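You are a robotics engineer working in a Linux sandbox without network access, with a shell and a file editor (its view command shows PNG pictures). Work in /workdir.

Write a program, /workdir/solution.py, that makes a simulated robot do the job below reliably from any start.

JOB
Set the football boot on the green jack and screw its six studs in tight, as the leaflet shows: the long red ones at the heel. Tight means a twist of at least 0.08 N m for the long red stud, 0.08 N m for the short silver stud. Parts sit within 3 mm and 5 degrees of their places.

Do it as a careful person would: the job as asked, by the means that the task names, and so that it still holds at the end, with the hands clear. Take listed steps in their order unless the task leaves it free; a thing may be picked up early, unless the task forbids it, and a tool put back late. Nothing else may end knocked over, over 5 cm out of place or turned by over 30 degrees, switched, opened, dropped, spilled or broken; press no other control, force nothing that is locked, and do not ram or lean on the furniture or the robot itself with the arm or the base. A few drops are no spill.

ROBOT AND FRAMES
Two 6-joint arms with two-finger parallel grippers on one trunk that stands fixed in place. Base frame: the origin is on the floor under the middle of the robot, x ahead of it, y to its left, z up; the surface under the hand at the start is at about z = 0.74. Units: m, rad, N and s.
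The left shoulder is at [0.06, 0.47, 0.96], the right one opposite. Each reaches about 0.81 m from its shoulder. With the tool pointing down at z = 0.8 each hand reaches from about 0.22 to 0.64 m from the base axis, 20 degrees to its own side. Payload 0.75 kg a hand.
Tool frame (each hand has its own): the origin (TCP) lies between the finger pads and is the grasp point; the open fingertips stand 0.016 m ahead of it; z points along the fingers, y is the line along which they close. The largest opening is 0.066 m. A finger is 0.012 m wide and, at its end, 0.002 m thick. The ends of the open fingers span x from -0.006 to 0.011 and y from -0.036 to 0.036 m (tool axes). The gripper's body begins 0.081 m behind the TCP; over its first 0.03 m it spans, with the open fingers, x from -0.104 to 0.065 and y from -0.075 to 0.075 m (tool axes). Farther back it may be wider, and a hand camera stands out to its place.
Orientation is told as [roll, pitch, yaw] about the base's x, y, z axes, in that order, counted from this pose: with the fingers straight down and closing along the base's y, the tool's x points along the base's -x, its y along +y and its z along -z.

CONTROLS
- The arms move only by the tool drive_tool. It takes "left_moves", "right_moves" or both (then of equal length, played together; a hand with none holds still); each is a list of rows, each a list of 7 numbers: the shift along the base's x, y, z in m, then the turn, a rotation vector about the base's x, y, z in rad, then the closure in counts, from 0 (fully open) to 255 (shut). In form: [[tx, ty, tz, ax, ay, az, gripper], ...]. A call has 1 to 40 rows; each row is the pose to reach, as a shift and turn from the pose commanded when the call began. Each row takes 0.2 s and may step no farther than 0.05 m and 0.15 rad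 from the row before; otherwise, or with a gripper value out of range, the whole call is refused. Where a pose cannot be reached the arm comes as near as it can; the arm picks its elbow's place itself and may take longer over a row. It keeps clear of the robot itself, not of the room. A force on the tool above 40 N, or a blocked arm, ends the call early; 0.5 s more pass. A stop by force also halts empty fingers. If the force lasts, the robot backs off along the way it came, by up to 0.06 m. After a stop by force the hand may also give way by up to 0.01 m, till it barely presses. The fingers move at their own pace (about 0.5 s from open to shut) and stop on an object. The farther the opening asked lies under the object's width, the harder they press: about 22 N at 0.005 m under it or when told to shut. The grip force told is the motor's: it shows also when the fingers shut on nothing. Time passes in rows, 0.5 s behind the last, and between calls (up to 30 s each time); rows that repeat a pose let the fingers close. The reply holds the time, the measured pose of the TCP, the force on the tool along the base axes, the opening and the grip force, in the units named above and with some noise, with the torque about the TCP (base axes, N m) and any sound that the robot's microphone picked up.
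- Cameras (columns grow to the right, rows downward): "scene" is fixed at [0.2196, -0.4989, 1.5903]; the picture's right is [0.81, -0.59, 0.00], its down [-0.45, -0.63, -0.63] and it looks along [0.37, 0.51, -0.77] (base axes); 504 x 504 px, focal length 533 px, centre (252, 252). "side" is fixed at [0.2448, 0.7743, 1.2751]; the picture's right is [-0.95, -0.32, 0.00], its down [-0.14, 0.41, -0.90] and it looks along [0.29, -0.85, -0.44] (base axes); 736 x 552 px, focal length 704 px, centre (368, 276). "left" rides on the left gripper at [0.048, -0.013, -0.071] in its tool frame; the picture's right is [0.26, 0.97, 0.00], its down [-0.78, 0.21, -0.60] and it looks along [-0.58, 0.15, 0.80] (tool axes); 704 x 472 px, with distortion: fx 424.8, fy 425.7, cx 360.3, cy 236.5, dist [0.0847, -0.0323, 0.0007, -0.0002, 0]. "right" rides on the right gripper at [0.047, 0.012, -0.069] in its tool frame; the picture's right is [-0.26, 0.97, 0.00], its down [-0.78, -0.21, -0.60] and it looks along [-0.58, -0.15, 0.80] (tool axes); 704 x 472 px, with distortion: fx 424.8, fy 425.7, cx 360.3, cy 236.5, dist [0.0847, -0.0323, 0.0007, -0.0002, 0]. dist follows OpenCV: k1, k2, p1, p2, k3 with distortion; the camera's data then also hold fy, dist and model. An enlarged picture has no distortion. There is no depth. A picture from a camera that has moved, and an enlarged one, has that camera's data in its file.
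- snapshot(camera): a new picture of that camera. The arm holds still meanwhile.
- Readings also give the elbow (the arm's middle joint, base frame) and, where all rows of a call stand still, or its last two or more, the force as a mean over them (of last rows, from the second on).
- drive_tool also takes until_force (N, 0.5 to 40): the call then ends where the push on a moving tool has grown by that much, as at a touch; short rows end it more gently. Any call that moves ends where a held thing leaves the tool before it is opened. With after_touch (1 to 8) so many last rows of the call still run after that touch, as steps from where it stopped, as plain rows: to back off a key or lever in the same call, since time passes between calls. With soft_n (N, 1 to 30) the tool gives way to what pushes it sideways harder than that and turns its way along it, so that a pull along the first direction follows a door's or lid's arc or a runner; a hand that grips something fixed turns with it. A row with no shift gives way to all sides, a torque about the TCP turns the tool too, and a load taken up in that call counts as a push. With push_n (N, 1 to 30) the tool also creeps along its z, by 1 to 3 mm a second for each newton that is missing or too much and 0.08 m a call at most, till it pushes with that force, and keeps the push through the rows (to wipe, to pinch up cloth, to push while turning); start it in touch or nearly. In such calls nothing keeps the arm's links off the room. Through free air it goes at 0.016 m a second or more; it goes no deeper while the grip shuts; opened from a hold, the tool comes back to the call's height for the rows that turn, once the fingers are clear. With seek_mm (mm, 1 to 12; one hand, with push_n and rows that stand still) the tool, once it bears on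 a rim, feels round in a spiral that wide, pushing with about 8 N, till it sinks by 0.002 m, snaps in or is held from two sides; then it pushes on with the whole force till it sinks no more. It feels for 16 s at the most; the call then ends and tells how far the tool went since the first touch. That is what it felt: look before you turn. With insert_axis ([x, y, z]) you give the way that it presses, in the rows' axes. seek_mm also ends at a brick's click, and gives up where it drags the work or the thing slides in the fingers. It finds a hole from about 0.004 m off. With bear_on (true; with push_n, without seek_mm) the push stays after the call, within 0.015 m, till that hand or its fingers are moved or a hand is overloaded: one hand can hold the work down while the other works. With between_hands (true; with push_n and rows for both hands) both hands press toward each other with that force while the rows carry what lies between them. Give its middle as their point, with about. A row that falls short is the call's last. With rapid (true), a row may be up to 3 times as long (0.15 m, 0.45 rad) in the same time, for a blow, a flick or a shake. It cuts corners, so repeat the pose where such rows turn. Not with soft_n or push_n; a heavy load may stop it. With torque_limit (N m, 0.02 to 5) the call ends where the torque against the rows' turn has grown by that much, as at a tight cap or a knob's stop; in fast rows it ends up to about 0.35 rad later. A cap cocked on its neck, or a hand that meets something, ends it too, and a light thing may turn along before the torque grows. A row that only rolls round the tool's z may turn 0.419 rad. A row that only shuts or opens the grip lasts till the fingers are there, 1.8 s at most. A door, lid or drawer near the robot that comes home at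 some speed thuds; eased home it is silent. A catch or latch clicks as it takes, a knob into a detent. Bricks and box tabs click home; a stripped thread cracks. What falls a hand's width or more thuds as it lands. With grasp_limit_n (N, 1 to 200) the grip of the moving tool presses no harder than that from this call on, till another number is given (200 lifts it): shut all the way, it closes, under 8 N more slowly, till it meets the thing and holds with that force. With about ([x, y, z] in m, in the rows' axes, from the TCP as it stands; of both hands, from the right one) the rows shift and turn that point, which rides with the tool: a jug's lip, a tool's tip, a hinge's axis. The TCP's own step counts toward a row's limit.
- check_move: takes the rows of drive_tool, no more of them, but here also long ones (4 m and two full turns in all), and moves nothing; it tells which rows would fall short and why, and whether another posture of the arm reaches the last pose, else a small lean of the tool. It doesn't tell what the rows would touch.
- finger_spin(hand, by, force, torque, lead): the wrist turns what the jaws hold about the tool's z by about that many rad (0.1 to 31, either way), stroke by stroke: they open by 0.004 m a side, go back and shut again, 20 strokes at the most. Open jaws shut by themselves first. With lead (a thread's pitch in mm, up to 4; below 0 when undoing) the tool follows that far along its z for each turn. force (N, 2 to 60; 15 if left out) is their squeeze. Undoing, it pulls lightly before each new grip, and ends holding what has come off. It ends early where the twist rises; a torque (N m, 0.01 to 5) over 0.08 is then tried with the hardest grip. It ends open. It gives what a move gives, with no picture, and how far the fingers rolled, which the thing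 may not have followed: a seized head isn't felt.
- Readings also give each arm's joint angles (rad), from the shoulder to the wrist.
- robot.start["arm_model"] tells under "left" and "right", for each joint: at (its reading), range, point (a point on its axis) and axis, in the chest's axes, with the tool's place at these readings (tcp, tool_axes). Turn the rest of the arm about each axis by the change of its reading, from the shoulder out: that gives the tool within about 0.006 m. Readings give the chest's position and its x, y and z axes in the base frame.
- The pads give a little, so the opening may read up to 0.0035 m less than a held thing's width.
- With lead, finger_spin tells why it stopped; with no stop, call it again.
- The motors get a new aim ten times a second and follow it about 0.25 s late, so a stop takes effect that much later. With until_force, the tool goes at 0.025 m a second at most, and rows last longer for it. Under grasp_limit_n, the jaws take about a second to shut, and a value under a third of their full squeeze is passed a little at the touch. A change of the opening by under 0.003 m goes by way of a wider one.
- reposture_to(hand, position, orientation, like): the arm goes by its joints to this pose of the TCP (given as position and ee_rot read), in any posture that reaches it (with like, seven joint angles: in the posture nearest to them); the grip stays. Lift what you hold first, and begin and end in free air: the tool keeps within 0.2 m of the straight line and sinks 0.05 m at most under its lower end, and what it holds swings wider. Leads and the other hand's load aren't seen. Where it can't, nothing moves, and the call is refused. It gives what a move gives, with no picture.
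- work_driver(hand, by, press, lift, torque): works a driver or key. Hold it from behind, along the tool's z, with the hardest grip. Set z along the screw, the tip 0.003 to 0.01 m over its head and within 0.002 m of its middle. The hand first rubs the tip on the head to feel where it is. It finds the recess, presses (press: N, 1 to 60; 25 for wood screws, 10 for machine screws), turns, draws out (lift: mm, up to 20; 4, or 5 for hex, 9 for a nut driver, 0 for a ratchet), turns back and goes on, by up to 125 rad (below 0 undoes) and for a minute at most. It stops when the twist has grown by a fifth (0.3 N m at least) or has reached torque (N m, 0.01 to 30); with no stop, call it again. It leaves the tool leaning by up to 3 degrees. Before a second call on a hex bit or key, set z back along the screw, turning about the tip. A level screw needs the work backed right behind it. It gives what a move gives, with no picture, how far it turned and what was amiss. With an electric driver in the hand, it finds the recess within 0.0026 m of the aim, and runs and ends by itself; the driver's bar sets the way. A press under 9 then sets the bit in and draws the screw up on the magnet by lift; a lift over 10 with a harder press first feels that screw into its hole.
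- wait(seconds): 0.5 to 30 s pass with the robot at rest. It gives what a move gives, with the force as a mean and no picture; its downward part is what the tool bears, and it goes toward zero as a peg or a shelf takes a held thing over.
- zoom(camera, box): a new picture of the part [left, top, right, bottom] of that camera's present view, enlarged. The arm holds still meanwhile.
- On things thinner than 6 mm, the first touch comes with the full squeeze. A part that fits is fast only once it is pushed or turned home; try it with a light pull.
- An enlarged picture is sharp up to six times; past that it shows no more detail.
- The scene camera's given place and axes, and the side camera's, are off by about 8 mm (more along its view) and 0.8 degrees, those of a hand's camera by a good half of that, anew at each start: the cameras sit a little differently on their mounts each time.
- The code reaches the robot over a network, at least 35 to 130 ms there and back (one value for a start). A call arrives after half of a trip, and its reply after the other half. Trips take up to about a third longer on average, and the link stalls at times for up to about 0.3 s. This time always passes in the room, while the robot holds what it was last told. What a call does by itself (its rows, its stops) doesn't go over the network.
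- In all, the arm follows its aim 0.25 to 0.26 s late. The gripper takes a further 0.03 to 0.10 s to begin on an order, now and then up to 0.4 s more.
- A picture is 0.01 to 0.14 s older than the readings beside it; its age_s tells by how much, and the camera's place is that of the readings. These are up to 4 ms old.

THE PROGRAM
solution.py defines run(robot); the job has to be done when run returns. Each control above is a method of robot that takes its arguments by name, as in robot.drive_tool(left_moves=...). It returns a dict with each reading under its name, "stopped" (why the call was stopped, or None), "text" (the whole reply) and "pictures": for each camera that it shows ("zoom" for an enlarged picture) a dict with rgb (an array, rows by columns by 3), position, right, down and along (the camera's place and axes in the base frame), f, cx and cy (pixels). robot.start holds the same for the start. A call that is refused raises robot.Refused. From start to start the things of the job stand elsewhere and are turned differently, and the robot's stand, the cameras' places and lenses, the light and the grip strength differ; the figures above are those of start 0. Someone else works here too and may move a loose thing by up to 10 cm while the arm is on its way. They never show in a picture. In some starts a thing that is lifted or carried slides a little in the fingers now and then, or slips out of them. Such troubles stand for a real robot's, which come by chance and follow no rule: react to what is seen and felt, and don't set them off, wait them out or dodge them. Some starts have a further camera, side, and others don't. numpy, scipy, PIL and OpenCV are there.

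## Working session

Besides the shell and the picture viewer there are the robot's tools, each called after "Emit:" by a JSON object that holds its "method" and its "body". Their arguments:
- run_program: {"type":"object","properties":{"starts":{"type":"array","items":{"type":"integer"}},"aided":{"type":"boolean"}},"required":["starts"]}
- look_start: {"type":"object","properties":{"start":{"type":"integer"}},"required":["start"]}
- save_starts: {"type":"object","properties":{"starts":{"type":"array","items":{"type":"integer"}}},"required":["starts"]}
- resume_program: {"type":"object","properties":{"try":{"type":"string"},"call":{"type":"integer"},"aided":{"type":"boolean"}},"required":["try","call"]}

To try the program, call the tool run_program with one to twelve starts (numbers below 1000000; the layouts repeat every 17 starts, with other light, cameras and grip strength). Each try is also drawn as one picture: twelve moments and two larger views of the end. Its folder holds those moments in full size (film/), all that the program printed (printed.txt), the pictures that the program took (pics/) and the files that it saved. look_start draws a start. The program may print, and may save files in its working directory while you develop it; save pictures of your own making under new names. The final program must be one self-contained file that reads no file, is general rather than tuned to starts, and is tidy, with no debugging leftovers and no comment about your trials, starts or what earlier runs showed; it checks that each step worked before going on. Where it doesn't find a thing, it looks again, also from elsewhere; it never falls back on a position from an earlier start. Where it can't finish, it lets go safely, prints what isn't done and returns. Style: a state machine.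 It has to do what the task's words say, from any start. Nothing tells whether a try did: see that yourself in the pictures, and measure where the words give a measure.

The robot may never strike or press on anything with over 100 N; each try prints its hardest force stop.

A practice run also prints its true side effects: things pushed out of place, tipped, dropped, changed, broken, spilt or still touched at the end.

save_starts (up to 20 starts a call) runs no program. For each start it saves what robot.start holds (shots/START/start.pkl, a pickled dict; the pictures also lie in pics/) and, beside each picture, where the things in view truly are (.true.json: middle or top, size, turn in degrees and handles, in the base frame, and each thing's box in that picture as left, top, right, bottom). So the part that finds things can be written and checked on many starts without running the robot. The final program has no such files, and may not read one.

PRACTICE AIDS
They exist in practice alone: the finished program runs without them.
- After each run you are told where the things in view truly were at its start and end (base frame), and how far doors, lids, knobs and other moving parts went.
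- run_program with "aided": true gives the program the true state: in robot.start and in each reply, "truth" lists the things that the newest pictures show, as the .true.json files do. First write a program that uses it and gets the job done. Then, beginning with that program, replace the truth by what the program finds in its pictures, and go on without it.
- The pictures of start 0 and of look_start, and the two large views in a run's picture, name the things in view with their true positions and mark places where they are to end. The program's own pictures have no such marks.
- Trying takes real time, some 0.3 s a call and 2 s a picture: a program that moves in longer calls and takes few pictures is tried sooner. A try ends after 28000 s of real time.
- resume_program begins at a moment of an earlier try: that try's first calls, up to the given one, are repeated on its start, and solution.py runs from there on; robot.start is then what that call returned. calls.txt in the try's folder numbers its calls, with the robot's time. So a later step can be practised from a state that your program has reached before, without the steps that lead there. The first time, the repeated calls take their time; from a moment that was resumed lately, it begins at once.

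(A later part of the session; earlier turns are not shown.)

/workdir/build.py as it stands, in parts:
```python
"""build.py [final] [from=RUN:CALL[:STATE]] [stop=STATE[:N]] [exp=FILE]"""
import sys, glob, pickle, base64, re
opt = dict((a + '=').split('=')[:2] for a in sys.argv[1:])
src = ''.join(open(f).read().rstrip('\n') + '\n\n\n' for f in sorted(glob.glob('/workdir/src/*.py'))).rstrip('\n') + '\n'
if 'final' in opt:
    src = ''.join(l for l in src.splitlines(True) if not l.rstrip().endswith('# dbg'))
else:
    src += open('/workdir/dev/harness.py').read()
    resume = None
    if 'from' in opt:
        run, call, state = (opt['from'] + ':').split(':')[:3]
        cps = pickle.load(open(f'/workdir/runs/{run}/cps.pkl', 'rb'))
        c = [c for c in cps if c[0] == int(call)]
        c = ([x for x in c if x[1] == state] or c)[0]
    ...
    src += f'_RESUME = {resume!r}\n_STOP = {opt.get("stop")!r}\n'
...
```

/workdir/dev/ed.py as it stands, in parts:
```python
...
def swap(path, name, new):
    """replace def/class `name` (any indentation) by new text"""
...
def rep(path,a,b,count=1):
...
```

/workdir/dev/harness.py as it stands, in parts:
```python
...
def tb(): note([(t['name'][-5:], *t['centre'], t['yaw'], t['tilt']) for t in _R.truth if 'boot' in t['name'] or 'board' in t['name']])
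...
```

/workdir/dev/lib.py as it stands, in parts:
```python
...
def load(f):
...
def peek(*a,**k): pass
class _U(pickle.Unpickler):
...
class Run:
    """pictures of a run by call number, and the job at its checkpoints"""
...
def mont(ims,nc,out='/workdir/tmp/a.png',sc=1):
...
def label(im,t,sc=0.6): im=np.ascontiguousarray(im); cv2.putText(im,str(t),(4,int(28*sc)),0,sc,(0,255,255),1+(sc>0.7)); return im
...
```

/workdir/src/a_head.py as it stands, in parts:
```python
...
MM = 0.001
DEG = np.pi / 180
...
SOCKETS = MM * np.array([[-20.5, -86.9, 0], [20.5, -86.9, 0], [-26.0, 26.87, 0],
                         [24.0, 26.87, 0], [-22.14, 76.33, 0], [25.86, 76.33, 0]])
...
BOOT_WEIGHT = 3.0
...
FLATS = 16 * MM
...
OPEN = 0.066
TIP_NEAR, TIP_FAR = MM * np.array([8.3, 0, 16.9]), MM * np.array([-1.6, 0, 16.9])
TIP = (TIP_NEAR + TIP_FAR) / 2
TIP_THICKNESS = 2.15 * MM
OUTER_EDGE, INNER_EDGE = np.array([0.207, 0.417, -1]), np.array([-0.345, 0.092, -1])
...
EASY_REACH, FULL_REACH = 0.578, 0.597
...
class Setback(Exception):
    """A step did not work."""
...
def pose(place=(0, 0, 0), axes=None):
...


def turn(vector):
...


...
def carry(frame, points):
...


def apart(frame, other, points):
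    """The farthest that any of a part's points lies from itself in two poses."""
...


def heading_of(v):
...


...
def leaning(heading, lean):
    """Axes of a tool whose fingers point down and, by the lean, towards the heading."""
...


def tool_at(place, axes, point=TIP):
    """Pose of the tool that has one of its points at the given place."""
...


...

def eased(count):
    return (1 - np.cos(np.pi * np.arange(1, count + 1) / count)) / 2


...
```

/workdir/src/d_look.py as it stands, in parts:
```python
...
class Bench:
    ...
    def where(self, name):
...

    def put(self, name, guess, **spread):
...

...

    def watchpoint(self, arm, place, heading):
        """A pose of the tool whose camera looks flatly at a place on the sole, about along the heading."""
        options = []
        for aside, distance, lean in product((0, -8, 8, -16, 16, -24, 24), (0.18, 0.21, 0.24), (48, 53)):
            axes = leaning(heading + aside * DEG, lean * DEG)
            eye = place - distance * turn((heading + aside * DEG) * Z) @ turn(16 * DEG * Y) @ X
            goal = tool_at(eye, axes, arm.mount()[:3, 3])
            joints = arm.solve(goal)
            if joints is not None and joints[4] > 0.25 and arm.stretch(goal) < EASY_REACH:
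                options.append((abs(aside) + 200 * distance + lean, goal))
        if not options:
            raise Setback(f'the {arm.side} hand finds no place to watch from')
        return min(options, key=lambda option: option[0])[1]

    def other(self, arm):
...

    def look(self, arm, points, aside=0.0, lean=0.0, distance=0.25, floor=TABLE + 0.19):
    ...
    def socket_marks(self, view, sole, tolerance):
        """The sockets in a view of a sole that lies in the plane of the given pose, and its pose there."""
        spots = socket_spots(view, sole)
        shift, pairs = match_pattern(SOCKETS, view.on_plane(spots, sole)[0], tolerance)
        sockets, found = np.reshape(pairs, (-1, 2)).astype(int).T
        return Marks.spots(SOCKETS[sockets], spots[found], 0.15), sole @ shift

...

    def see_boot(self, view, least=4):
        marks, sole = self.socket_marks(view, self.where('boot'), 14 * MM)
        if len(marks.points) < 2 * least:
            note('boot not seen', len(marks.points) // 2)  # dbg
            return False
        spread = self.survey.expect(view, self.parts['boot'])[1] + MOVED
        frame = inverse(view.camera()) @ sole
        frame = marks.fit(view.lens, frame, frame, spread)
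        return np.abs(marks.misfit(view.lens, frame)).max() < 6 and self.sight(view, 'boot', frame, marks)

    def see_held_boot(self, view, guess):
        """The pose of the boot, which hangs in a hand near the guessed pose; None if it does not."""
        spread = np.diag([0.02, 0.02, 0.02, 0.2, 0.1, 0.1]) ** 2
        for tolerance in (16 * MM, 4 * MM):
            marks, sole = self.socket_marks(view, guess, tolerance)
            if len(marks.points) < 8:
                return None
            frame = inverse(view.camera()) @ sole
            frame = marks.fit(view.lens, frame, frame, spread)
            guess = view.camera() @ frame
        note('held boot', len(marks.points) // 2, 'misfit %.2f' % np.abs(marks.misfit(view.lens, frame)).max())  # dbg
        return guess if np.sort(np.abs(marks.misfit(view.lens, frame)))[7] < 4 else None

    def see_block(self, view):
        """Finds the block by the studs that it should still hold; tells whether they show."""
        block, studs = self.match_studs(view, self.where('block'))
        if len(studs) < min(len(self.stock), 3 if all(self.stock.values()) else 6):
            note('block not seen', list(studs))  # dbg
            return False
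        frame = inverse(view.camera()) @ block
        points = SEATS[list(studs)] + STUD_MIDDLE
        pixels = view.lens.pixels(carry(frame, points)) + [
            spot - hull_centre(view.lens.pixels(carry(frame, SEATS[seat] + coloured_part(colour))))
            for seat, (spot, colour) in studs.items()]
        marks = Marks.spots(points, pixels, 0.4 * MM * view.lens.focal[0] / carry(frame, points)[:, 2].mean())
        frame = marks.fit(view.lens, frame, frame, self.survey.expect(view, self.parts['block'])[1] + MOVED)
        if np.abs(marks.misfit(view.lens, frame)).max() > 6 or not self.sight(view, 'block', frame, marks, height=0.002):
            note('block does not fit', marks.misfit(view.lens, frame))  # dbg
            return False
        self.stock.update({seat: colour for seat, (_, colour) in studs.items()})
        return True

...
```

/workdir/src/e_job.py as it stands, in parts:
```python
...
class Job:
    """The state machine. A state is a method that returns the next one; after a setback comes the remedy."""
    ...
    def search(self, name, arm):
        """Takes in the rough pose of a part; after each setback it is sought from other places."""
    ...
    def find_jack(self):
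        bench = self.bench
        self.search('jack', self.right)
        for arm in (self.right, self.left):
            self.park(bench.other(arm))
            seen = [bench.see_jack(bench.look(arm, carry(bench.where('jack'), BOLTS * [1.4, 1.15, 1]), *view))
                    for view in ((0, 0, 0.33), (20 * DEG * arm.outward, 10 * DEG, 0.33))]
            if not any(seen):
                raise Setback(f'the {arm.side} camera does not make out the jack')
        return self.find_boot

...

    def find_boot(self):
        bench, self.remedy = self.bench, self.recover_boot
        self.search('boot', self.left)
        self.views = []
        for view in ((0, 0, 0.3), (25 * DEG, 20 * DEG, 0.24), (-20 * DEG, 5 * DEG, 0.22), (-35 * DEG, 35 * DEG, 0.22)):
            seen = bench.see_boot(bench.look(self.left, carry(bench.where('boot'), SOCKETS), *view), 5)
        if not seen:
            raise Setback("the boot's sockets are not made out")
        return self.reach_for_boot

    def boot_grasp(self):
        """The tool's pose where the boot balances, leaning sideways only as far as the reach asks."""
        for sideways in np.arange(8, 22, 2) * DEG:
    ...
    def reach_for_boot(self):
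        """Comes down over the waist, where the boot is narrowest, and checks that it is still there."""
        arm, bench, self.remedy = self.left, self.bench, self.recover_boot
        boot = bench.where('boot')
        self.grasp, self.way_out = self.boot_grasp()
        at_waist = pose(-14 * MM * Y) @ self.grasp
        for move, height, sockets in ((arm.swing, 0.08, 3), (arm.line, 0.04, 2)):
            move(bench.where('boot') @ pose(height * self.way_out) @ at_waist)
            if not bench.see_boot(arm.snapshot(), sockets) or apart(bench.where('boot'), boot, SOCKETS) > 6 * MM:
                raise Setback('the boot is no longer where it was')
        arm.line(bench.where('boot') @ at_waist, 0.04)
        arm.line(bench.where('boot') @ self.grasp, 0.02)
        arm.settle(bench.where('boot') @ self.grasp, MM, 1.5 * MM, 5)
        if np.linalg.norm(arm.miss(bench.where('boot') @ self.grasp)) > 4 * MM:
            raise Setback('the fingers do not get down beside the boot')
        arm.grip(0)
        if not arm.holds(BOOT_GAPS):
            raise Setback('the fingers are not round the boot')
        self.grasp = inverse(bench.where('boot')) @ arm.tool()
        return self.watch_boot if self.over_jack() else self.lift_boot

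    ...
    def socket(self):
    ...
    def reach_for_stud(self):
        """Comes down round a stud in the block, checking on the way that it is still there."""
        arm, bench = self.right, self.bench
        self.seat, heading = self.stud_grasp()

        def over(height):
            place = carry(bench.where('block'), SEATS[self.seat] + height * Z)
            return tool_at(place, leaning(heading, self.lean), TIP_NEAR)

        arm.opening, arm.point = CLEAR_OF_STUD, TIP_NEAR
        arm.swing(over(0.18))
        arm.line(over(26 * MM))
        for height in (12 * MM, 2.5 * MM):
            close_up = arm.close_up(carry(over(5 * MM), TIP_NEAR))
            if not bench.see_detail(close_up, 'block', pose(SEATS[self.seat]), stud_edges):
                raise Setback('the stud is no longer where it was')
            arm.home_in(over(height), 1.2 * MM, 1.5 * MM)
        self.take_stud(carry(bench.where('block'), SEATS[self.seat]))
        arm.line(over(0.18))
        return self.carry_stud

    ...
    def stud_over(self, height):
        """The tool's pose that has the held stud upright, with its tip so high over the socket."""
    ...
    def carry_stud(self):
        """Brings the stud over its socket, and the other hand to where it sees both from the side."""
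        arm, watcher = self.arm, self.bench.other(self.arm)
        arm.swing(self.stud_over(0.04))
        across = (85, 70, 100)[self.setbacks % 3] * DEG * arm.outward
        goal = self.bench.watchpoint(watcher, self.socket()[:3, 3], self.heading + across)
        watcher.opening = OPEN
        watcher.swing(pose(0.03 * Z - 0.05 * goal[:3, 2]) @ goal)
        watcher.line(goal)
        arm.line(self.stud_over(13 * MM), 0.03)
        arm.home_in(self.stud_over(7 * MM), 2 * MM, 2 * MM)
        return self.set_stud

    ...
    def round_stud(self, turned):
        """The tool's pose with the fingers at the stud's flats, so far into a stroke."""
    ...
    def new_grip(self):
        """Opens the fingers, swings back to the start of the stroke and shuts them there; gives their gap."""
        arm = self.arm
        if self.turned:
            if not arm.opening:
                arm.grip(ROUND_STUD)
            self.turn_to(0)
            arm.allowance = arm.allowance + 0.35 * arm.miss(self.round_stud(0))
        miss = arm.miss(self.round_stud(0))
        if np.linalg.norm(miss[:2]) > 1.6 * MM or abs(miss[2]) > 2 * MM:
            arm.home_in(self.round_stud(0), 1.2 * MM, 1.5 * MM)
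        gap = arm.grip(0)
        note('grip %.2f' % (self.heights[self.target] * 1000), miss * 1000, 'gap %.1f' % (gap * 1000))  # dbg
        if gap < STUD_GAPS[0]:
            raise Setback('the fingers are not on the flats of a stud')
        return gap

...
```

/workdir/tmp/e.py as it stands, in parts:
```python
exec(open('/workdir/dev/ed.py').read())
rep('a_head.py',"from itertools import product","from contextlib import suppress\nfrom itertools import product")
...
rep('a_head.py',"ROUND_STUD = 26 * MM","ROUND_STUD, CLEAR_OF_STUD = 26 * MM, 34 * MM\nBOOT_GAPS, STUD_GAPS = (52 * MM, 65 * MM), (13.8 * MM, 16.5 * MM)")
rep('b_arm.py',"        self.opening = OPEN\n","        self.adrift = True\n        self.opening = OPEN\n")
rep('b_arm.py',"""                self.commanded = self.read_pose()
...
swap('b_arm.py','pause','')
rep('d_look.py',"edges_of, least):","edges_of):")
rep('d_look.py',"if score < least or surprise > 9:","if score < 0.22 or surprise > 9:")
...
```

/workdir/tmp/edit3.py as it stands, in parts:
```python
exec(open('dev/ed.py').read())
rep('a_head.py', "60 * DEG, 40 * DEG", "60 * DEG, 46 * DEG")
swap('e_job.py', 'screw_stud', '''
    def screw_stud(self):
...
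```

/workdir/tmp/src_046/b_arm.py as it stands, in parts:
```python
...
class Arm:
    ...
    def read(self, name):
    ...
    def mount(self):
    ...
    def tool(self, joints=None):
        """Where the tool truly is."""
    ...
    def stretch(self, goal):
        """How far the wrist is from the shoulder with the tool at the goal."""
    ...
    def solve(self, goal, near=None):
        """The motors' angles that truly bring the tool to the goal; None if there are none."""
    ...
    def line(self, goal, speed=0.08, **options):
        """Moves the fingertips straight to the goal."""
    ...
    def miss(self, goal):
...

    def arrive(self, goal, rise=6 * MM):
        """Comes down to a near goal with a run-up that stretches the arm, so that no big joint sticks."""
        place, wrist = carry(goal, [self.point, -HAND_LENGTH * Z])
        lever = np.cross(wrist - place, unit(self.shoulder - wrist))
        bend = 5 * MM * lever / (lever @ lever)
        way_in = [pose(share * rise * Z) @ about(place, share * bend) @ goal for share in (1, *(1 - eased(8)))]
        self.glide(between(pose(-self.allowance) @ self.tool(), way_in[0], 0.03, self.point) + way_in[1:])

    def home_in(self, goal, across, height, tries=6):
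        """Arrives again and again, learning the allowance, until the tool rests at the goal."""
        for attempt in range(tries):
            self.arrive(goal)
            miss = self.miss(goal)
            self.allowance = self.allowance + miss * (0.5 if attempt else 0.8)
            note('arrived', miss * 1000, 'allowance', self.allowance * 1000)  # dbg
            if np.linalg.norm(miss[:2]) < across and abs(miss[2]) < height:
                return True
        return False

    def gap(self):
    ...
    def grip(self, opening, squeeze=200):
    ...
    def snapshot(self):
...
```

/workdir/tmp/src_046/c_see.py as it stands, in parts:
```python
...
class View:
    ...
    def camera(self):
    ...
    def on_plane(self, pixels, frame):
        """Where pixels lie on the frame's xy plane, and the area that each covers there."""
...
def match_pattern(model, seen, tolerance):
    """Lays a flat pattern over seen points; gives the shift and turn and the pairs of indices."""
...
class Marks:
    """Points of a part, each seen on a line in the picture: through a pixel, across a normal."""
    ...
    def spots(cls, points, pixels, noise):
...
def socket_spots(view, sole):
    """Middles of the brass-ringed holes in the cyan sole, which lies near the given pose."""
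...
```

```bash
cd /workdir && cat > tmp/ed1.py <<'EOF'
exec(open('/workdir/dev/ed.py').read())
# allowance cap
rep('b_arm.py',"            self.allowance = self.allowance + miss * (0.5 if attempt else 0.8)\n","            self.allow_for(miss * (0.5 if attempt else 0.8))\n")
rep('b_arm.py',"    def arrive(self, goal",'''    def allow_for(self, miss):
        self.allowance = self.allowance + miss
        if np.linalg.norm(self.allowance) > 9 * MM:
            self.allowance = np.zeros(3)
            raise Setback(f'something is in the way of the {self.side} hand')

    def arrive(self, goal''')
rep('e_job.py',"arm.allowance = arm.allowance + 0.35 * arm.miss(self.round_stud(0))","arm.allow_for(0.35 * arm.miss(self.round_stud(0)))")
# clearance
rep('a_head.py',"def eased(count):",'''def finger_backs(gap):
    """Points on the outer faces of the fingers."""
    lengths = np.linspace(0, 0.098, 12)[:, None]
    front = TIP_NEAR + (gap / 2 + TIP_THICKNESS) * Y + lengths * OUTER_EDGE
    back = np.c_[(TIP_FAR + lengths * INNER_EDGE)[:, 0], front[:, 1:]]
    return (np.linspace(front, back, 5)[..., None, :] * [[1, 1, 1], [1, -1, 1]]).reshape(-1, 3)


def eased(count):''')
swap('d_look.py','watchpoint','''
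    def watchpoint(self, arm, place, heading, worker):
        """A pose of the tool, clear of the working one, that looks flatly at a place about along the heading."""
        options, busy = [], carry(worker, finger_backs(FLATS))[:, None]
        for aside, distance, lean in product(range(-24, 25, 8), (0.18, 0.195, 0.21, 0.24), (48, 53)):
            axes = leaning(heading + aside * DEG, lean * DEG)
            eye = place - distance * turn((heading + aside * DEG) * Z) @ turn(16 * DEG * Y) @ X
            goal = tool_at(eye, axes, arm.mount()[:3, 3])
            joints = arm.solve(goal)
            room = np.linalg.norm(carry(goal, finger_backs(OPEN)) - busy, axis=-1).min()
            if joints is not None and joints[4] > 0.25 and arm.stretch(goal) < EASY_REACH and room > 0.044:
                options.append((abs(aside) + 200 * distance + lean, goal))
        if not options:
            raise Setback(f'the {arm.side} hand finds no place to watch from')
        return min(options, key=lambda option: option[0])[1]
''')
rep('e_job.py',"self.heading + across)","self.heading + across, self.stud_over(5 * MM))")
# socket noise, tilted boot
rep('d_look.py',"        return Marks.spots(SOCKETS[sockets], spots[found], 0.15), sole @ shift",
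"""        noise = max(0.15, 0.07 * MM * view.lens.focal[0] / np.linalg.norm((view.camera() - sole)[:3, 3]))
        return Marks.spots(SOCKETS[sockets], spots[found], noise), sole @ shift""")
rep('d_look.py',"def see_held_boot(self, view, guess):\n        \"\"\"The pose of the boot, which hangs in a hand near the guessed pose; None if it does not.\"\"\"","def boot_near(self, view, guess):\n        \"\"\"The pose of a boot that need not be level, if it shows near the guessed pose; else None.\"\"\"")
rep('e_job.py',"see_held_boot","boot_near")
rep('d_look.py',"    def see_block(self, view):",'''    def see_tilted_boot(self, view):
        """Takes the boot in anew when it does not stand level, as after a fall."""
        boot = self.boot_near(view, self.where('boot'))
        if boot is not None:
            self.put('boot', boot, tilt=0.05)
        return boot is not None and self.see_boot(view, 5)

    def see_block(self, view):''')
swap('e_job.py','find_boot','''
    def find_boot(self):
        bench, self.remedy = self.bench, self.recover_boot
        self.search('boot', self.left)
        self.views, seen = [], []
        for aside, lean, distance in ((0, 0, 0.3), (25, 20, 0.24), (-20, 5, 0.22), (-35, 35, 0.22)):
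            view = bench.look(self.left, carry(bench.where('boot'), SOCKETS), aside * DEG, lean * DEG, distance)
            seen.append(bench.see_boot(view, 5) or bench.see_tilted_boot(view))
        if not any(seen[2:]):
            raise Setback("the boot's sockets are not made out")
        return self.reach_for_boot
''')
rep('e_job.py',"((arm.swing, 0.08, 3), (arm.line, 0.04, 2))","((arm.swing, 0.08, 3), (arm.line, 0.05, 2))")
rep('e_job.py',"        arm.line(over(26 * MM))\n","        arm.line(pose(-14 * MM * turn(heading * Z)[:, 0]) @ over(26 * MM))\n")
EOF
python tmp/ed1.py; cat > tmp/q.py <<'EOF'
exec(open('/workdir/dev/lib.py').read())
out=[]
def note(*a): out.append(a)
R=Run('047_start61')
for c in (36,57,78,99):
    v,job=R.view(c); print(job.bench.see_boot(v,2),out[-1])
bad=0;rows=[]
for d in sorted(glob.glob('/workdir/runs/04[67]_*')):
    d=os.path.basename(d); R=Run(d)
    for i,c in enumerate(R.cps):
        if c[1]=='set_stud':
            j=_U(io.BytesIO(zlib.decompress(c[2]))).load()[0]; a=j.arm; w=j.bench.other(a); t=time.time()
            try: W=j.bench.watchpoint(w,j.socket()[:3,3],j.heading+85*DEG*a.outward,j.stud_over(5*MM))
            except Setback: print('none',d,c[0]); continue
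            rows.append((a.side,j.target,round(abs(j.heading-heading_of(W[:3,2]))/DEG),round(np.linalg.norm((W@w.mount()-j.socket())[:3,3])*1000)))
from collections import Counter
for k,v in sorted(Counter(rows).items()): print(k,v)
print(time.time()-t)
EOF
python tmp/q.py
```

```text
Traceback (most recent call last):
  File "/workdir/tmp/q.py", line 6, in <module>
    v,job=R.view(c); print(job.bench.see_boot(v,2),out[-1])
                                                   ~~~^^^^
IndexError: list index out of range
```

```bash
cd /workdir && sed -i 's/print(job.bench.see_boot(v,2),out\[-1\])/m,s=job.bench.socket_marks(v,job.bench.where("boot"),14*MM); print(m.points[::2,:2].ravel()*1000,m.misfit(v.lens,inverse(v.camera())@job.bench.where("boot")),m.weights[0])/' tmp/q.py && python tmp/q.py
```

```text
[-20.5  -86.9  -26.    26.87  24.    26.87 -22.14  76.33  25.86  76.33] [  837.02 -1765.01   177.26  -150.86  -587.87    63.94   428.88   -51.8    -23.23   144.13] [4.13 0.  ]
[-20.5  -86.9  -26.    26.87  24.    26.87 -22.14  76.33  25.86  76.33] [  865.28 -1806.08   175.89  -152.5   -585.96    62.57   428.43   -55.28   -21.34   141.59] [4.08 0.  ]
[-20.5  -86.9  -26.    26.87  24.    26.87 -22.14  76.33  25.86  76.33] [  942.52 -1894.78   176.81  -150.62  -585.35    68.19   426.71   -52.35   -19.44   146.81] [4.03 0.  ]
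[-26.    26.87  24.    26.87 -22.14  76.33  25.86  76.33] [1.52 2.52 1.19 3.66 1.12 0.99 0.72 1.42] [4.08 0.  ]
('left', 0, 69, 240) 2
('left', 0, 85, 180) 14
('left', 0, 85, 195) 6
('left', 0, 85, 210) 1
('left', 1, 77, 210) 1
('left', 1, 77, 240) 1
('right', 1, 77, 180) 5
('right', 1, 77, 195) 38
('right', 2, 85, 180) 18
('right', 2, 85, 195) 6
('right', 3, 85, 180) 19
('right', 3, 85, 195) 8
('right', 4, 85, 180) 17
('right', 4, 85, 195) 6
('right', 5, 85, 180) 16
('right', 5, 85, 195) 7
0.12161564826965332
```

```bash
cd /workdir && cat > tmp/ed1.py <<'EOF'
exec(open('/workdir/dev/ed.py').read())
swap('d_look.py','socket_marks','''
    def socket_marks(self, view, sole, tolerance, reach=np.inf):
        """The sockets in a view of a sole that lies in the plane of the given pose, and its pose there."""
        spots = socket_spots(view, sole)
        places = view.on_plane(spots, sole)[0]
        near = np.linalg.norm(places[:, None] - SOCKETS, axis=-1).min(1) < reach
        shift, pairs = match_pattern(SOCKETS, places[near], tolerance)
        sockets, found = np.reshape(pairs, (-1, 2)).astype(int).T
        noise = max(0.15, 0.07 * MM * view.lens.focal[0] / np.linalg.norm((view.camera() - sole)[:3, 3]))
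        return Marks.spots(SOCKETS[sockets], spots[near][found], noise), sole @ shift
''')
rep('d_look.py',"""    def see_boot(self, view, least=4):
        marks, sole = self.socket_marks(view, self.where('boot'), 14 * MM)
""","""    def see_boot(self, view, least=5, reach=np.inf):
        \"\"\"Adds a sighting of the boot if so many sockets show within reach of their places.\"\"\"
        marks, sole = self.socket_marks(view, self.where('boot'), 14 * MM, reach)
""")
rep('d_look.py',"self.see_boot(view, 5)","self.see_boot(view)")
rep('e_job.py',"bench.see_boot(view, 5)","bench.see_boot(view)",2)
rep('e_job.py',"""            if not bench.see_boot(arm.snapshot(), sockets) or apart(bench.where('boot'), boot, SOCKETS) > 6 * MM:
""","""            seen = bench.see_boot(arm.snapshot(), sockets, 20 * MM)
            if not seen or apart(bench.where('boot'), boot, SOCKETS) > 6 * MM:
""")
EOF
python tmp/ed1.py; cat > tmp/q.py <<'EOF'
exec(open('/workdir/dev/lib.py').read())
R=Run('047_start61')
for c in (36,57,78,99):
    v,job=R.view(c); print(job.bench.see_boot(v,2,0.02))
EOF
python tmp/q.py
cat > tmp/x_drop.py <<'EOF'

# fault injection: let go of the boot once during the lift
_lift = Job.lift_boot
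def _lift_and_drop(self):
    if not hasattr(self, 'dropped'):
        self.dropped = True
        h = [0.012, 0.025, 0.035, 0.045, 0.06, 0.08][int(abs(self.link.robot.start['left_position'][0]) * 1e4 + self.left.lens.focal[0] * 10) % 6]
        arm = self.left; arm.load = BOOT_WEIGHT
        arm.line(pose(h * Z) @ arm.tool(), 0.03); print('drop from', h)
        arm.grip(OPEN); arm.line(pose(0.05 * Z) @ arm.tool(), 0.06); peek('scene')
        raise Setback('dropped on purpose')
    return _lift(self)
_lift_and_drop.__name__ = 'lift_boot'
Job.lift_boot = _lift_and_drop
EOF
python build.py stop=plan_studs exp=tmp/x_drop.py
```

```text
sight boot left 8 surprise 1.5 misfit 0.51 [-0.02 -0.12 -0.11  0.47  0.58  1.71]
True
sight boot left 8 surprise 1.3 misfit 0.47 [-0.04  0.04  0.05  0.61  0.28  0.51]
True
sight boot left 8 surprise 1.8 misfit 0.52 [-0.02 -0.31 -0.2   0.16  0.12 -0.01]
True
sight boot left 8 surprise 1.6 misfit 0.52 [ 0.06 -0.06 -0.2   0.17  0.11 -0.48]
True
```

Emit:
{"method": "run_program", "body": {"starts": [0,2,3,4,6,8,9,10,11,12,14,16], "aided": true}}

```text
start 0: the program ran to its end; ended at 187 s after 105 calls; force stops 0; side effects: none; picture: runs/048_start0/film.png
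truly, at the start (base frame, m): football boot middle [0.568, 0.277, 0.816], turned -147.0 degrees; long red stud middle [0.53, -0.338, 0.767], turned -119.0 degrees; long red stud middle [0.622, -0.274, 0.767], turned -119.0 degrees; short silver stud middle [0.579, -0.25, 0.764], turned -119.0 degrees; short silver stud middle [0.554, -0.294, 0.764], turned -119.0 degrees; short silver stud middle [0.598, -0.318, 0.764], turned -119.0 degrees; short silver stud middle [0.574, -0.362, 0.764], turned -119.0 degrees; stud block middle [0.576, -0.306, 0.75], turned -119.0 degrees; carrying board middle [0.568, 0.277, 0.787], turned -147.0 degrees
truly, at the end (base frame, m): football boot middle [0.56, -0.02, 0.844], turned -180.0 degrees; long red stud middle [0.53, -0.338, 0.767], turned -119.0 degrees; long red stud middle [0.622, -0.274, 0.767], turned -119.0 degrees; short silver stud middle [0.579, -0.25, 0.764], turned -119.0 degrees; short silver stud middle [0.554, -0.294, 0.764], turned -119.0 degrees; short silver stud middle [0.598, -0.318, 0.764], turned -119.0 degrees; short silver stud middle [0.574, -0.362, 0.764], turned -119.0 degrees; stud block middle [0.576, -0.306, 0.75], turned -119.0 degrees; carrying board middle [0.577, 0.275, 0.787], turned -148.0 degrees; leaflet middle [0.839, -0.111, 0.873], turned -97.0 degrees
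drop from 0.045
lift_boot: dropped on purpose

start 2: the program ran to its end; ended at 185 s after 103 calls; force stops 0; side effects: none; picture: runs/048_start2/film.png
truly, at the start (base frame, m): football boot middle [0.444, 0.176, 0.816], turned 165.0 degrees; long red stud middle [0.5, -0.333, 0.767], turned -65.0 degrees; long red stud middle [0.503, -0.221, 0.767], turned -65.0 degrees; short silver stud middle [0.458, -0.242, 0.764], turned -65.0 degrees; short silver stud middle [0.479, -0.288, 0.764], turned -65.0 degrees; short silver stud middle [0.524, -0.267, 0.764], turned -65.0 degrees; short silver stud middle [0.545, -0.312, 0.764], turned -65.0 degrees; stud block middle [0.501, -0.277, 0.75], turned -65.0 degrees; carrying board middle [0.445, 0.176, 0.787], turned 165.0 degrees
truly, at the end (base frame, m): football boot middle [0.56, -0.02, 0.844], turned -180.0 degrees; long red stud middle [0.5, -0.333, 0.767], turned -65.0 degrees; long red stud middle [0.503, -0.221, 0.767], turned -65.0 degrees; short silver stud middle [0.458, -0.242, 0.764], turned -65.0 degrees; short silver stud middle [0.479, -0.288, 0.764], turned -65.0 degrees; short silver stud middle [0.524, -0.267, 0.764], turned -65.0 degrees; short silver stud middle [0.545, -0.312, 0.764], turned -65.0 degrees; stud block middle [0.501, -0.277, 0.75], turned -65.0 degrees; carrying board middle [0.445, 0.175, 0.787], turned 165.0 degrees; leaflet middle [0.832, -0.04, 0.873], turned -83.0 degrees
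drop from 0.012
lift_boot: dropped on purpose

start 3: the program ran to its end; ended at 177 s after 100 calls; force stops 0; side effects: none; picture: runs/048_start3/film.png
truly, at the start (base frame, m): football boot middle [0.534, 0.265, 0.816], turned -147.0 degrees; long red stud middle [0.44, -0.292, 0.767], turned -111.0 degrees; long red stud middle [0.522, -0.216, 0.767], turned -111.0 degrees; short silver stud middle [0.475, -0.198, 0.764], turned -111.0 degrees; short silver stud middle [0.458, -0.245, 0.764], turned -111.0 degrees; short silver stud middle [0.504, -0.263, 0.764], turned -111.0 degrees; short silver stud middle [0.487, -0.31, 0.764], turned -111.0 degrees; stud block middle [0.481, -0.254, 0.75], turned -111.0 degrees; carrying board middle [0.534, 0.265, 0.787], turned -147.0 degrees
truly, at the end (base frame, m): football boot middle [0.56, -0.019, 0.844], turned -180.0 degrees; long red stud middle [0.44, -0.292, 0.767], turned -111.0 degrees; long red stud middle [0.522, -0.216, 0.767], turned -111.0 degrees; short silver stud middle [0.475, -0.198, 0.764], turned -111.0 degrees; short silver stud middle [0.458, -0.245, 0.764], turned -111.0 degrees; short silver stud middle [0.504, -0.263, 0.764], turned -111.0 degrees; short silver stud middle [0.487, -0.31, 0.764], turned -111.0 degrees; stud block middle [0.481, -0.254, 0.75], turned -111.0 degrees; leaflet middle [0.78, 0.072, 0.873], turned -92.0 degrees; carrying board middle [0.537, 0.263, 0.787], turned -147.0 degrees
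drop from 0.045
lift_boot: dropped on purpose

start 4: the program ran to its end; ended at 175 s after 98 calls; force stops 0; side effects: none; picture: runs/048_start4/film.png
truly, at the start (base frame, m): football boot middle [0.538, 0.283, 0.816], turned -146.0 degrees; long red stud middle [0.427, -0.353, 0.767], turned -116.0 degrees; long red stud middle [0.516, -0.285, 0.767], turned -116.0 degrees; short silver stud middle [0.471, -0.263, 0.764], turned -116.0 degrees; short silver stud middle [0.449, -0.308, 0.764], turned -116.0 degrees; short silver stud middle [0.494, -0.33, 0.764], turned -116.0 degrees; short silver stud middle [0.472, -0.375, 0.764], turned -116.0 degrees; stud block middle [0.472, -0.319, 0.75], turned -116.0 degrees; carrying board middle [0.538, 0.283, 0.787], turned -146.0 degrees
truly, at the end (base frame, m): football boot middle [0.56, -0.02, 0.844], turned -180.0 degrees; long red stud middle [0.427, -0.353, 0.767], turned -116.0 degrees; long red stud middle [0.516, -0.285, 0.767], turned -116.0 degrees; short silver stud middle [0.471, -0.263, 0.764], turned -116.0 degrees; short silver stud middle [0.449, -0.308, 0.764], turned -116.0 degrees; short silver stud middle [0.494, -0.33, 0.764], turned -116.0 degrees; short silver stud middle [0.472, -0.375, 0.764], turned -116.0 degrees; stud block middle [0.472, -0.319, 0.75], turned -116.0 degrees; carrying board middle [0.54, 0.282, 0.787], turned -146.0 degrees; leaflet middle [0.807, 0.092, 0.873], turned -77.0 degrees
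drop from 0.025
lift_boot: dropped on purpose

start 6: the program ran to its end; ended at 210 s after 114 calls; force stops 0; side effects: none; picture: runs/048_start6/film.png
truly, at the start (base frame, m): football boot middle [0.453, 0.211, 0.816], turned 150.0 degrees; long red stud middle [0.406, -0.302, 0.767], turned -83.0 degrees; long red stud middle [0.444, -0.197, 0.767], turned -83.0 degrees; short silver stud middle [0.395, -0.203, 0.764], turned -83.0 degrees; short silver stud middle [0.4, -0.253, 0.764], turned -83.0 degrees; short silver stud middle [0.45, -0.247, 0.764], turned -83.0 degrees; short silver stud middle [0.456, -0.297, 0.764], turned -83.0 degrees; carrying board middle [0.453, 0.211, 0.787], turned 150.0 degrees; stud block middle [0.425, -0.25, 0.75], turned -83.0 degrees
truly, at the end (base frame, m): football boot middle [0.559, -0.02, 0.844], turned 180.0 degrees; long red stud middle [0.406, -0.302, 0.767], turned -83.0 degrees; long red stud middle [0.444, -0.197, 0.767], turned -83.0 degrees; short silver stud middle [0.395, -0.203, 0.764], turned -83.0 degrees; short silver stud middle [0.4, -0.253, 0.764], turned -83.0 degrees; short silver stud middle [0.45, -0.247, 0.764], turned -83.0 degrees; short silver stud middle [0.456, -0.297, 0.764], turned -83.0 degrees; stud block middle [0.425, -0.25, 0.75], turned -83.0 degrees; leaflet middle [0.762, -0.067, 0.873], turned -96.0 degrees; carrying board middle [0.451, 0.207, 0.787], turned 149.0 degrees
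drop from 0.025
lift_boot: dropped on purpose
feel_for_pin: the pin does not enter the last

start 8: the program ran to its end; ended at 201 s after 103 calls; force stops 0; side effects: none; picture: runs/048_start8/film.png
truly, at the start (base frame, m): football boot middle [0.497, 0.253, 0.816], turned 156.0 degrees; long red stud middle [0.481, -0.32, 0.767], turned -75.0 degrees; long red stud middle [0.503, -0.21, 0.767], turned -75.0 degrees; short silver stud middle [0.455, -0.223, 0.764], turned -75.0 degrees; short silver stud middle [0.468, -0.271, 0.764], turned -75.0 degrees; short silver stud middle [0.516, -0.258, 0.764], turned -75.0 degrees; short silver stud middle [0.529, -0.307, 0.764], turned -75.0 degrees; carrying board middle [0.497, 0.253, 0.787], turned 156.0 degrees; stud block middle [0.492, -0.265, 0.75], turned -75.0 degrees
truly, at the end (base frame, m): football boot middle [0.56, -0.019, 0.844], turned 180.0 degrees; long red stud middle [0.481, -0.32, 0.767], turned -75.0 degrees; long red stud middle [0.503, -0.21, 0.767], turned -75.0 degrees; short silver stud middle [0.455, -0.223, 0.764], turned -75.0 degrees; short silver stud middle [0.468, -0.271, 0.764], turned -75.0 degrees; short silver stud middle [0.516, -0.258, 0.764], turned -75.0 degrees; short silver stud middle [0.529, -0.307, 0.764], turned -75.0 degrees; stud block middle [0.492, -0.265, 0.75], turned -75.0 degrees; leaflet middle [0.763, -0.01, 0.873], turned -92.0 degrees; carrying board middle [0.498, 0.25, 0.787], turned 155.0 degrees
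drop from 0.025
lift_boot: dropped on purpose

start 9: the program ran to its end; ended at 177 s after 100 calls; force stops 0; side effects: none; picture: runs/048_start9/film.png
truly, at the start (base frame, m): football boot middle [0.533, 0.267, 0.816], turned 169.0 degrees; long red stud middle [0.512, -0.346, 0.767], turned -90.0 degrees; long red stud middle [0.563, -0.246, 0.767], turned -90.0 degrees; short silver stud middle [0.513, -0.246, 0.764], turned -90.0 degrees; short silver stud middle [0.512, -0.296, 0.764], turned -90.0 degrees; short silver stud middle [0.562, -0.296, 0.764], turned -90.0 degrees; short silver stud middle [0.562, -0.346, 0.764], turned -90.0 degrees; stud block middle [0.537, -0.296, 0.75], turned -90.0 degrees; carrying board middle [0.533, 0.267, 0.787], turned 169.0 degrees
truly, at the end (base frame, m): football boot middle [0.561, -0.019, 0.844], turned -180.0 degrees; long red stud middle [0.512, -0.346, 0.767], turned -90.0 degrees; long red stud middle [0.563, -0.246, 0.767], turned -90.0 degrees; short silver stud middle [0.513, -0.246, 0.764], turned -90.0 degrees; short silver stud middle [0.512, -0.296, 0.764], turned -90.0 degrees; short silver stud middle [0.562, -0.296, 0.764], turned -90.0 degrees; short silver stud middle [0.562, -0.346, 0.764], turned -90.0 degrees; stud block middle [0.537, -0.296, 0.75], turned -90.0 degrees; carrying board middle [0.537, 0.264, 0.787], turned 170.0 degrees; leaflet middle [0.813, -0.1, 0.873], turned -87.0 degrees
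drop from 0.035
lift_boot: dropped on purpose

start 10: the program ran to its end; ended at 359 s after 201 calls; force stops 0; side effects: none; picture: runs/048_start10/film.png
truly, at the start (base frame, m): football boot middle [0.539, 0.284, 0.816], turned 162.0 degrees; long red stud middle [0.446, -0.225, 0.767], turned -55.0 degrees; long red stud middle [0.43, -0.114, 0.767], turned -55.0 degrees; short silver stud middle [0.389, -0.143, 0.764], turned -55.0 degrees; short silver stud middle [0.418, -0.184, 0.764], turned -55.0 degrees; short silver stud middle [0.458, -0.155, 0.764], turned -55.0 degrees; short silver stud middle [0.487, -0.196, 0.764], turned -55.0 degrees; stud block middle [0.438, -0.17, 0.75], turned -55.0 degrees
truly, at the end (base frame, m): football boot middle [0.532, 0.269, 0.835], turned -120.0 degrees; long red stud middle [0.446, -0.225, 0.767], turned -55.0 degrees; long red stud middle [0.43, -0.114, 0.767], turned -55.0 degrees; short silver stud middle [0.389, -0.143, 0.764], turned -55.0 degrees; short silver stud middle [0.418, -0.184, 0.764], turned -55.0 degrees; short silver stud middle [0.458, -0.155, 0.764], turned -55.0 degrees; short silver stud middle [0.487, -0.196, 0.764], turned -55.0 degrees; stud block middle [0.438, -0.17, 0.75], turned -55.0 degrees; carrying board middle [0.548, 0.278, 0.787], turned 160.0 degrees
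drop from 0.08
lift_boot: dropped on purpose
find_boot: the boot's sockets are not made out
find_boot: the boot's sockets are not made out
find_boot: the boot's sockets are not made out
find_boot: the boot's sockets are not made out
find_boot: the boot's sockets are not made out
find_boot: the boot's sockets are not made out
find_boot: the boot's sockets are not made out
find_boot: the boot's sockets are not made out
find_boot: the boot's sockets are not made out
Not done: the boot is not set level on the jack; no tight stud at the far heel; no tight stud at the near heel; no tight stud at the far ball; no tight stud at the near ball; no tight stud at the far toe; no tight stud at the near toe.

start 11: the program ran to its end; ended at 176 s after 98 calls; force stops 0; side effects: none; picture: runs/048_start11/film.png
truly, at the start (base frame, m): football boot middle [0.478, 0.232, 0.816], turned 164.0 degrees; long red stud middle [0.533, -0.376, 0.767], turned -80.0 degrees; long red stud middle [0.565, -0.269, 0.767], turned -80.0 degrees; short silver stud middle [0.516, -0.278, 0.764], turned -80.0 degrees; short silver stud middle [0.524, -0.327, 0.764], turned -80.0 degrees; short silver stud middle [0.574, -0.318, 0.764], turned -80.0 degrees; short silver stud middle [0.583, -0.367, 0.764], turned -80.0 degrees; carrying board middle [0.478, 0.231, 0.787], turned 164.0 degrees; stud block middle [0.549, -0.322, 0.75], turned -80.0 degrees
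truly, at the end (base frame, m): football boot middle [0.56, -0.019, 0.844], turned 180.0 degrees; long red stud middle [0.533, -0.376, 0.767], turned -80.0 degrees; long red stud middle [0.565, -0.269, 0.767], turned -80.0 degrees; short silver stud middle [0.516, -0.278, 0.764], turned -80.0 degrees; short silver stud middle [0.524, -0.327, 0.764], turned -80.0 degrees; short silver stud middle [0.574, -0.318, 0.764], turned -80.0 degrees; short silver stud middle [0.583, -0.367, 0.764], turned -80.0 degrees; stud block middle [0.549, -0.322, 0.75], turned -80.0 degrees; carrying board middle [0.481, 0.231, 0.787], turned 165.0 degrees; leaflet middle [0.796, -0.065, 0.873], turned -97.0 degrees
drop from 0.035
lift_boot: dropped on purpose

start 12: the program ran to its end; ended at 346 s after 199 calls; force stops 0; side effects: none; picture: runs/048_start12/film.png
truly, at the start (base frame, m): football boot middle [0.428, 0.145, 0.816], turned 176.0 degrees; long red stud middle [0.539, -0.395, 0.767], turned -61.0 degrees; long red stud middle [0.535, -0.283, 0.767], turned -61.0 degrees; short silver stud middle [0.491, -0.307, 0.764], turned -61.0 degrees; short silver stud middle [0.515, -0.351, 0.764], turned -61.0 degrees; short silver stud middle [0.559, -0.327, 0.764], turned -61.0 degrees; short silver stud middle [0.583, -0.371, 0.764], turned -61.0 degrees; carrying board middle [0.429, 0.145, 0.787], turned 176.0 degrees; stud block middle [0.537, -0.339, 0.75], turned -61.0 degrees
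truly, at the end (base frame, m): football boot middle [0.414, 0.126, 0.828], turned 113.0 degrees; long red stud middle [0.539, -0.395, 0.767], turned -61.0 degrees; long red stud middle [0.535, -0.283, 0.767], turned -61.0 degrees; short silver stud middle [0.491, -0.307, 0.764], turned -61.0 degrees; short silver stud middle [0.515, -0.351, 0.764], turned -61.0 degrees; short silver stud middle [0.559, -0.327, 0.764], turned -61.0 degrees; short silver stud middle [0.583, -0.371, 0.764], turned -61.0 degrees; stud block middle [0.537, -0.339, 0.75], turned -61.0 degrees; carrying board middle [0.432, 0.143, 0.787], turned 175.0 degrees
drop from 0.08
lift_boot: dropped on purpose
find_boot: the boot's sockets are not made out
find_boot: the boot's sockets are not made out
find_boot: the boot's sockets are not made out
find_boot: the boot's sockets are not made out
find_boot: the boot's sockets are not made out
find_boot: the boot's sockets are not made out
find_boot: the boot's sockets are not made out
find_boot: the boot's sockets are not made out
find_boot: the boot's sockets are not made out
Not done: the boot is not set level on the jack; no tight stud at the far heel; no tight stud at the near heel; no tight stud at the far ball; no tight stud at the near ball; no tight stud at the far toe; no tight stud at the near toe.

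start 14: the program ran to its end; ended at 177 s after 104 calls; force stops 0; side effects: none; picture: runs/048_start14/film.png
truly, at the start (base frame, m): football boot middle [0.464, 0.262, 0.816], turned 172.0 degrees; long red stud middle [0.44, -0.232, 0.767], turned -62.0 degrees; long red stud middle [0.439, -0.12, 0.767], turned -62.0 degrees; short silver stud middle [0.394, -0.143, 0.764], turned -62.0 degrees; short silver stud middle [0.417, -0.187, 0.764], turned -62.0 degrees; short silver stud middle [0.462, -0.164, 0.764], turned -62.0 degrees; short silver stud middle [0.485, -0.209, 0.764], turned -62.0 degrees; stud block middle [0.44, -0.176, 0.75], turned -62.0 degrees; carrying board middle [0.464, 0.262, 0.787], turned 172.0 degrees
truly, at the end (base frame, m): football boot middle [0.56, -0.019, 0.844], turned 180.0 degrees; long red stud middle [0.44, -0.232, 0.767], turned -62.0 degrees; long red stud middle [0.439, -0.12, 0.767], turned -62.0 degrees; short silver stud middle [0.394, -0.143, 0.764], turned -62.0 degrees; short silver stud middle [0.417, -0.187, 0.764], turned -62.0 degrees; short silver stud middle [0.462, -0.164, 0.764], turned -62.0 degrees; short silver stud middle [0.485, -0.209, 0.764], turned -62.0 degrees; stud block middle [0.44, -0.176, 0.75], turned -62.0 degrees; carrying board middle [0.467, 0.261, 0.787], turned 172.0 degrees; leaflet middle [0.835, -0.072, 0.873], turned -84.0 degrees
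drop from 0.012
lift_boot: dropped on purpose

start 16: the program ran to its end; ended at 374 s after 210 calls; force stops 0; side effects: none; picture: runs/048_start16/film.png
truly, at the start (base frame, m): football boot middle [0.499, 0.256, 0.816], turned 146.0 degrees; long red stud middle [0.576, -0.362, 0.767], turned -64.0 degrees; long red stud middle [0.577, -0.251, 0.767], turned -64.0 degrees; short silver stud middle [0.532, -0.272, 0.764], turned -64.0 degrees; short silver stud middle [0.554, -0.317, 0.764], turned -64.0 degrees; short silver stud middle [0.599, -0.296, 0.764], turned -64.0 degrees; short silver stud middle [0.621, -0.341, 0.764], turned -64.0 degrees; stud block middle [0.577, -0.306, 0.75], turned -64.0 degrees; carrying board middle [0.499, 0.256, 0.787], turned 146.0 degrees
truly, at the end (base frame, m): football boot middle [0.57, 0.267, 0.781], turned 5.0 degrees; long red stud middle [0.576, -0.362, 0.767], turned -64.0 degrees; long red stud middle [0.577, -0.251, 0.767], turned -64.0 degrees; short silver stud middle [0.532, -0.272, 0.764], turned -64.0 degrees; short silver stud middle [0.554, -0.317, 0.764], turned -64.0 degrees; short silver stud middle [0.599, -0.296, 0.764], turned -64.0 degrees; short silver stud middle [0.621, -0.341, 0.764], turned -64.0 degrees; carrying board middle [0.5, 0.249, 0.787], turned 147.0 degrees; stud block middle [0.577, -0.306, 0.75], turned -64.0 degrees
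drop from 0.06
lift_boot: dropped on purpose
lift_boot: stopped in row 10 (left hand): the held thing left the tool
find_boot: the boot's sockets are not made out
find_boot: the boot's sockets are not made out
find_boot: the boot's sockets are not made out
find_boot: the boot's sockets are not made out
find_boot: the boot's sockets are not made out
find_boot: the boot's sockets are not made out
find_boot: the boot's sockets are not made out
find_boot: the boot's sockets are not made out
Not done: the boot is not set level on the jack; no tight stud at the far heel; no tight stud at the near heel; no tight stud at the far ball; no tight stud at the near ball; no tight stud at the far toe; no tight stud at the near toe.
```

```bash
cd /workdir; sed -n '/dropped on purpose/,/held thing/p' runs/048_start16/notes.txt | sed -E 's/ +/ /g' | cut -c1-160; cat > tmp/q.py <<'EOF'
exec(open('/workdir/dev/lib.py').read())
ims=[]
for d in ('10','12','16'):
    R=Run('048_start'+d); c0=[c[0] for c in R.cps if c[1]=='find_boot']
    for c in (c0[1]+10,c0[1]+14,c0[2]+12): ims.append(label(cv2.imread(R.pics[c][0]),f'{d} {c}',1))
mont(ims,3,sc=0.5)
for n,k,r in R.log[1:]:
    if c0[2]-10<=r.get('count',0)<=c0[2] and 'left_position' in r: print(' ',r['count'],n,len(k.get('left_moves',[])),'%.1f'%r['time'],np.array(r['left_position'])*1000,r['left_ft_force'],r['left_finger_gap'],r['left_grasp_force'],np.array(r['left_joint angles'])[4:],(r['stopped'] or '')[:40])
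EOF
python tmp/q.py
```

```text
43 72s SETBACK dropped on purpose
43 72s [(' boot', 0.492, 0.241, 0.824, 144.0, 7), ('board', 0.499, 0.25, 0.787, 146.0, 0)]
43 72s []
43 72s ===== recover_boot
45 81s ===== find_boot
51 90s spot boot 1.088 [ 0.49 0.24 0.87 0. 0. -0.7 ]
53 94s held boot 6 misfit 0.85
53 94s sight boot left 12 surprise 0.0 misfit 0.41 [ 0. 0. 0. 0. -0. -0.]
55 97s sight boot left 12 surprise 1.7 misfit 0.41 [-0.53 -0.19 -0.08 -2. 2.17 1.96]
57 100s sight boot left 12 surprise 0.9 misfit 0.29 [0. 0.15 0.15 0.11 0.4 0.37]
59 104s sight boot left 12 surprise 1.9 misfit 0.27 [-0.27 -0.39 -0. 0.5 0.4 -1.25]
59 104s ===== reach_for_boot
61 108s sight boot left 8 surprise 1.7 misfit 0.24 [ 0.24 0.24 -0.23 -0.83 0.01 -0.14]
63 109s sight boot left 8 surprise 1.4 misfit 0.52 [-0.22 -0.16 -0.12 0.3 0.03 -0.06]
66 116s nudge [ 0.3 -0.56 2.16] step [ 0. 0. -6.87 0. 8.46 0. ] short [ 0.49 0.71 -7.49 -1.55 9.35 0.88]
67 117s nudge [ 0.07 -0.55 1.84] step [ 0. -0. -5.78 0. 7.98 0. ] short [-0.98 0.36 -2.84 2.82 6.25 -2.19]
68 119s ===== lift_boot
69 121s STOPPED stopped in row 10 (left hand): the held thing left the tool; the commanded pose is now the measured one
  64 drive_tool 10 112.2 [507.5 261.1 861.8] [-8.5, 0.4, 1.5] 0.0659 0.0 [ 0.66  1.25 -2.49] 
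  65 drive_tool 7 114.3 [498.8 249.8 858.9] [10.5, -2.3, -2.5] 0.0659 0.0 [ 0.67  1.22 -2.48] 
  66 drive_tool 4 115.7 [499.  249.8 859.2] [-4.0, 1.0, -1.4] 0.0659 0.0 [ 0.67  1.22 -2.48] 
  67 drive_tool 4 117.1 [499.3 249.6 859.9] [-2.3, 0.4, -1.6] 0.0659 0.1 [ 0.67  1.22 -2.48] 
  68 drive_tool 2 118.8 [499.  250.1 860.7] [-2.0, 0.7, -0.2] 0.0615 25.3 [ 0.67  1.23 -2.49] 
  69 drive_tool 11 121.3 [502.7 249.  897.4] [-2.6, 0.4, -0.3] 0.0 19.0 [ 0.66  1.29 -2.44] stopped in row 10 (left hand): the held 
  70 drive_tool 2 122.7 [502.7 249.  897.3] [-3.3, 1.0, 0.4] 0.0659 0.1 [ 0.66  1.29 -2.44] 
  71 drive_tool 11 125.6 [494.8 253.8 972. ] [1.8, -0.5, -4.9] 0.0659 0.2 [ 0.64  1.41 -2.35] 
  72 drive_tool 30 132.2 [ 308.6  361.1 1035.2] [6.0, -2.3, 1.4] 0.0659 0.0 [-0.06  1.48  0.37] 
  73 reposture_to 0 133.1 [ 300.3  359.7 1026.1] [4.8, -3.0, 2.6] 0.0659 0.1 [-0.01  1.46  0.43] 
```

View /workdir/tmp/a.png

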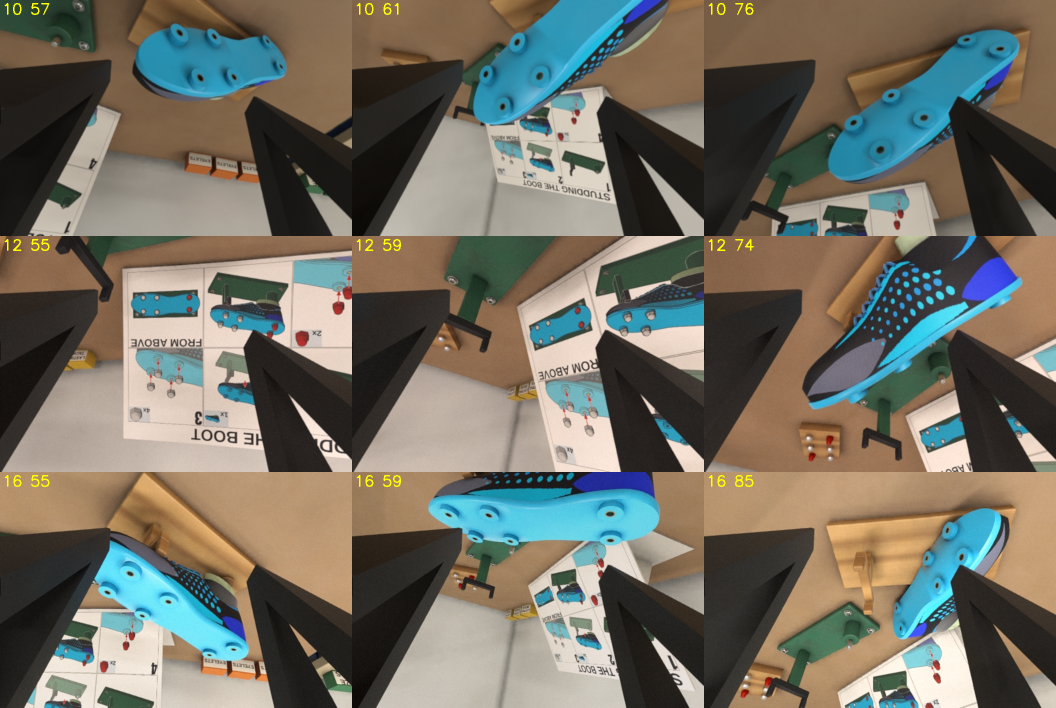

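```bash
cd /workdir && cat > tmp/x_lift.py <<'EOF'

def experiment(job):
    arm = job.left; start = arm.tool(); arm.load = BOOT_WEIGHT
    for h in range(0, 100, 8):
        try: arm.line(pose(h * MM * Z) @ start, 0.02, free=False)
        except Setback as e: note(e); h = None
        peek('scene', carry(arm.tool(), TIP) - 0.03 * Z, 0.16)
        note(h, (arm.tool() - start)[:3, 3] * 1000, arm.gap(), arm.read('grasp_force'), arm.read('ft_force')); tb()
        if h is None: break
EOF
python build.py from=048_start16:68 exp=tmp/x_lift.py
```

```text
resume 048_start16 (68, 'lift_boot')
```

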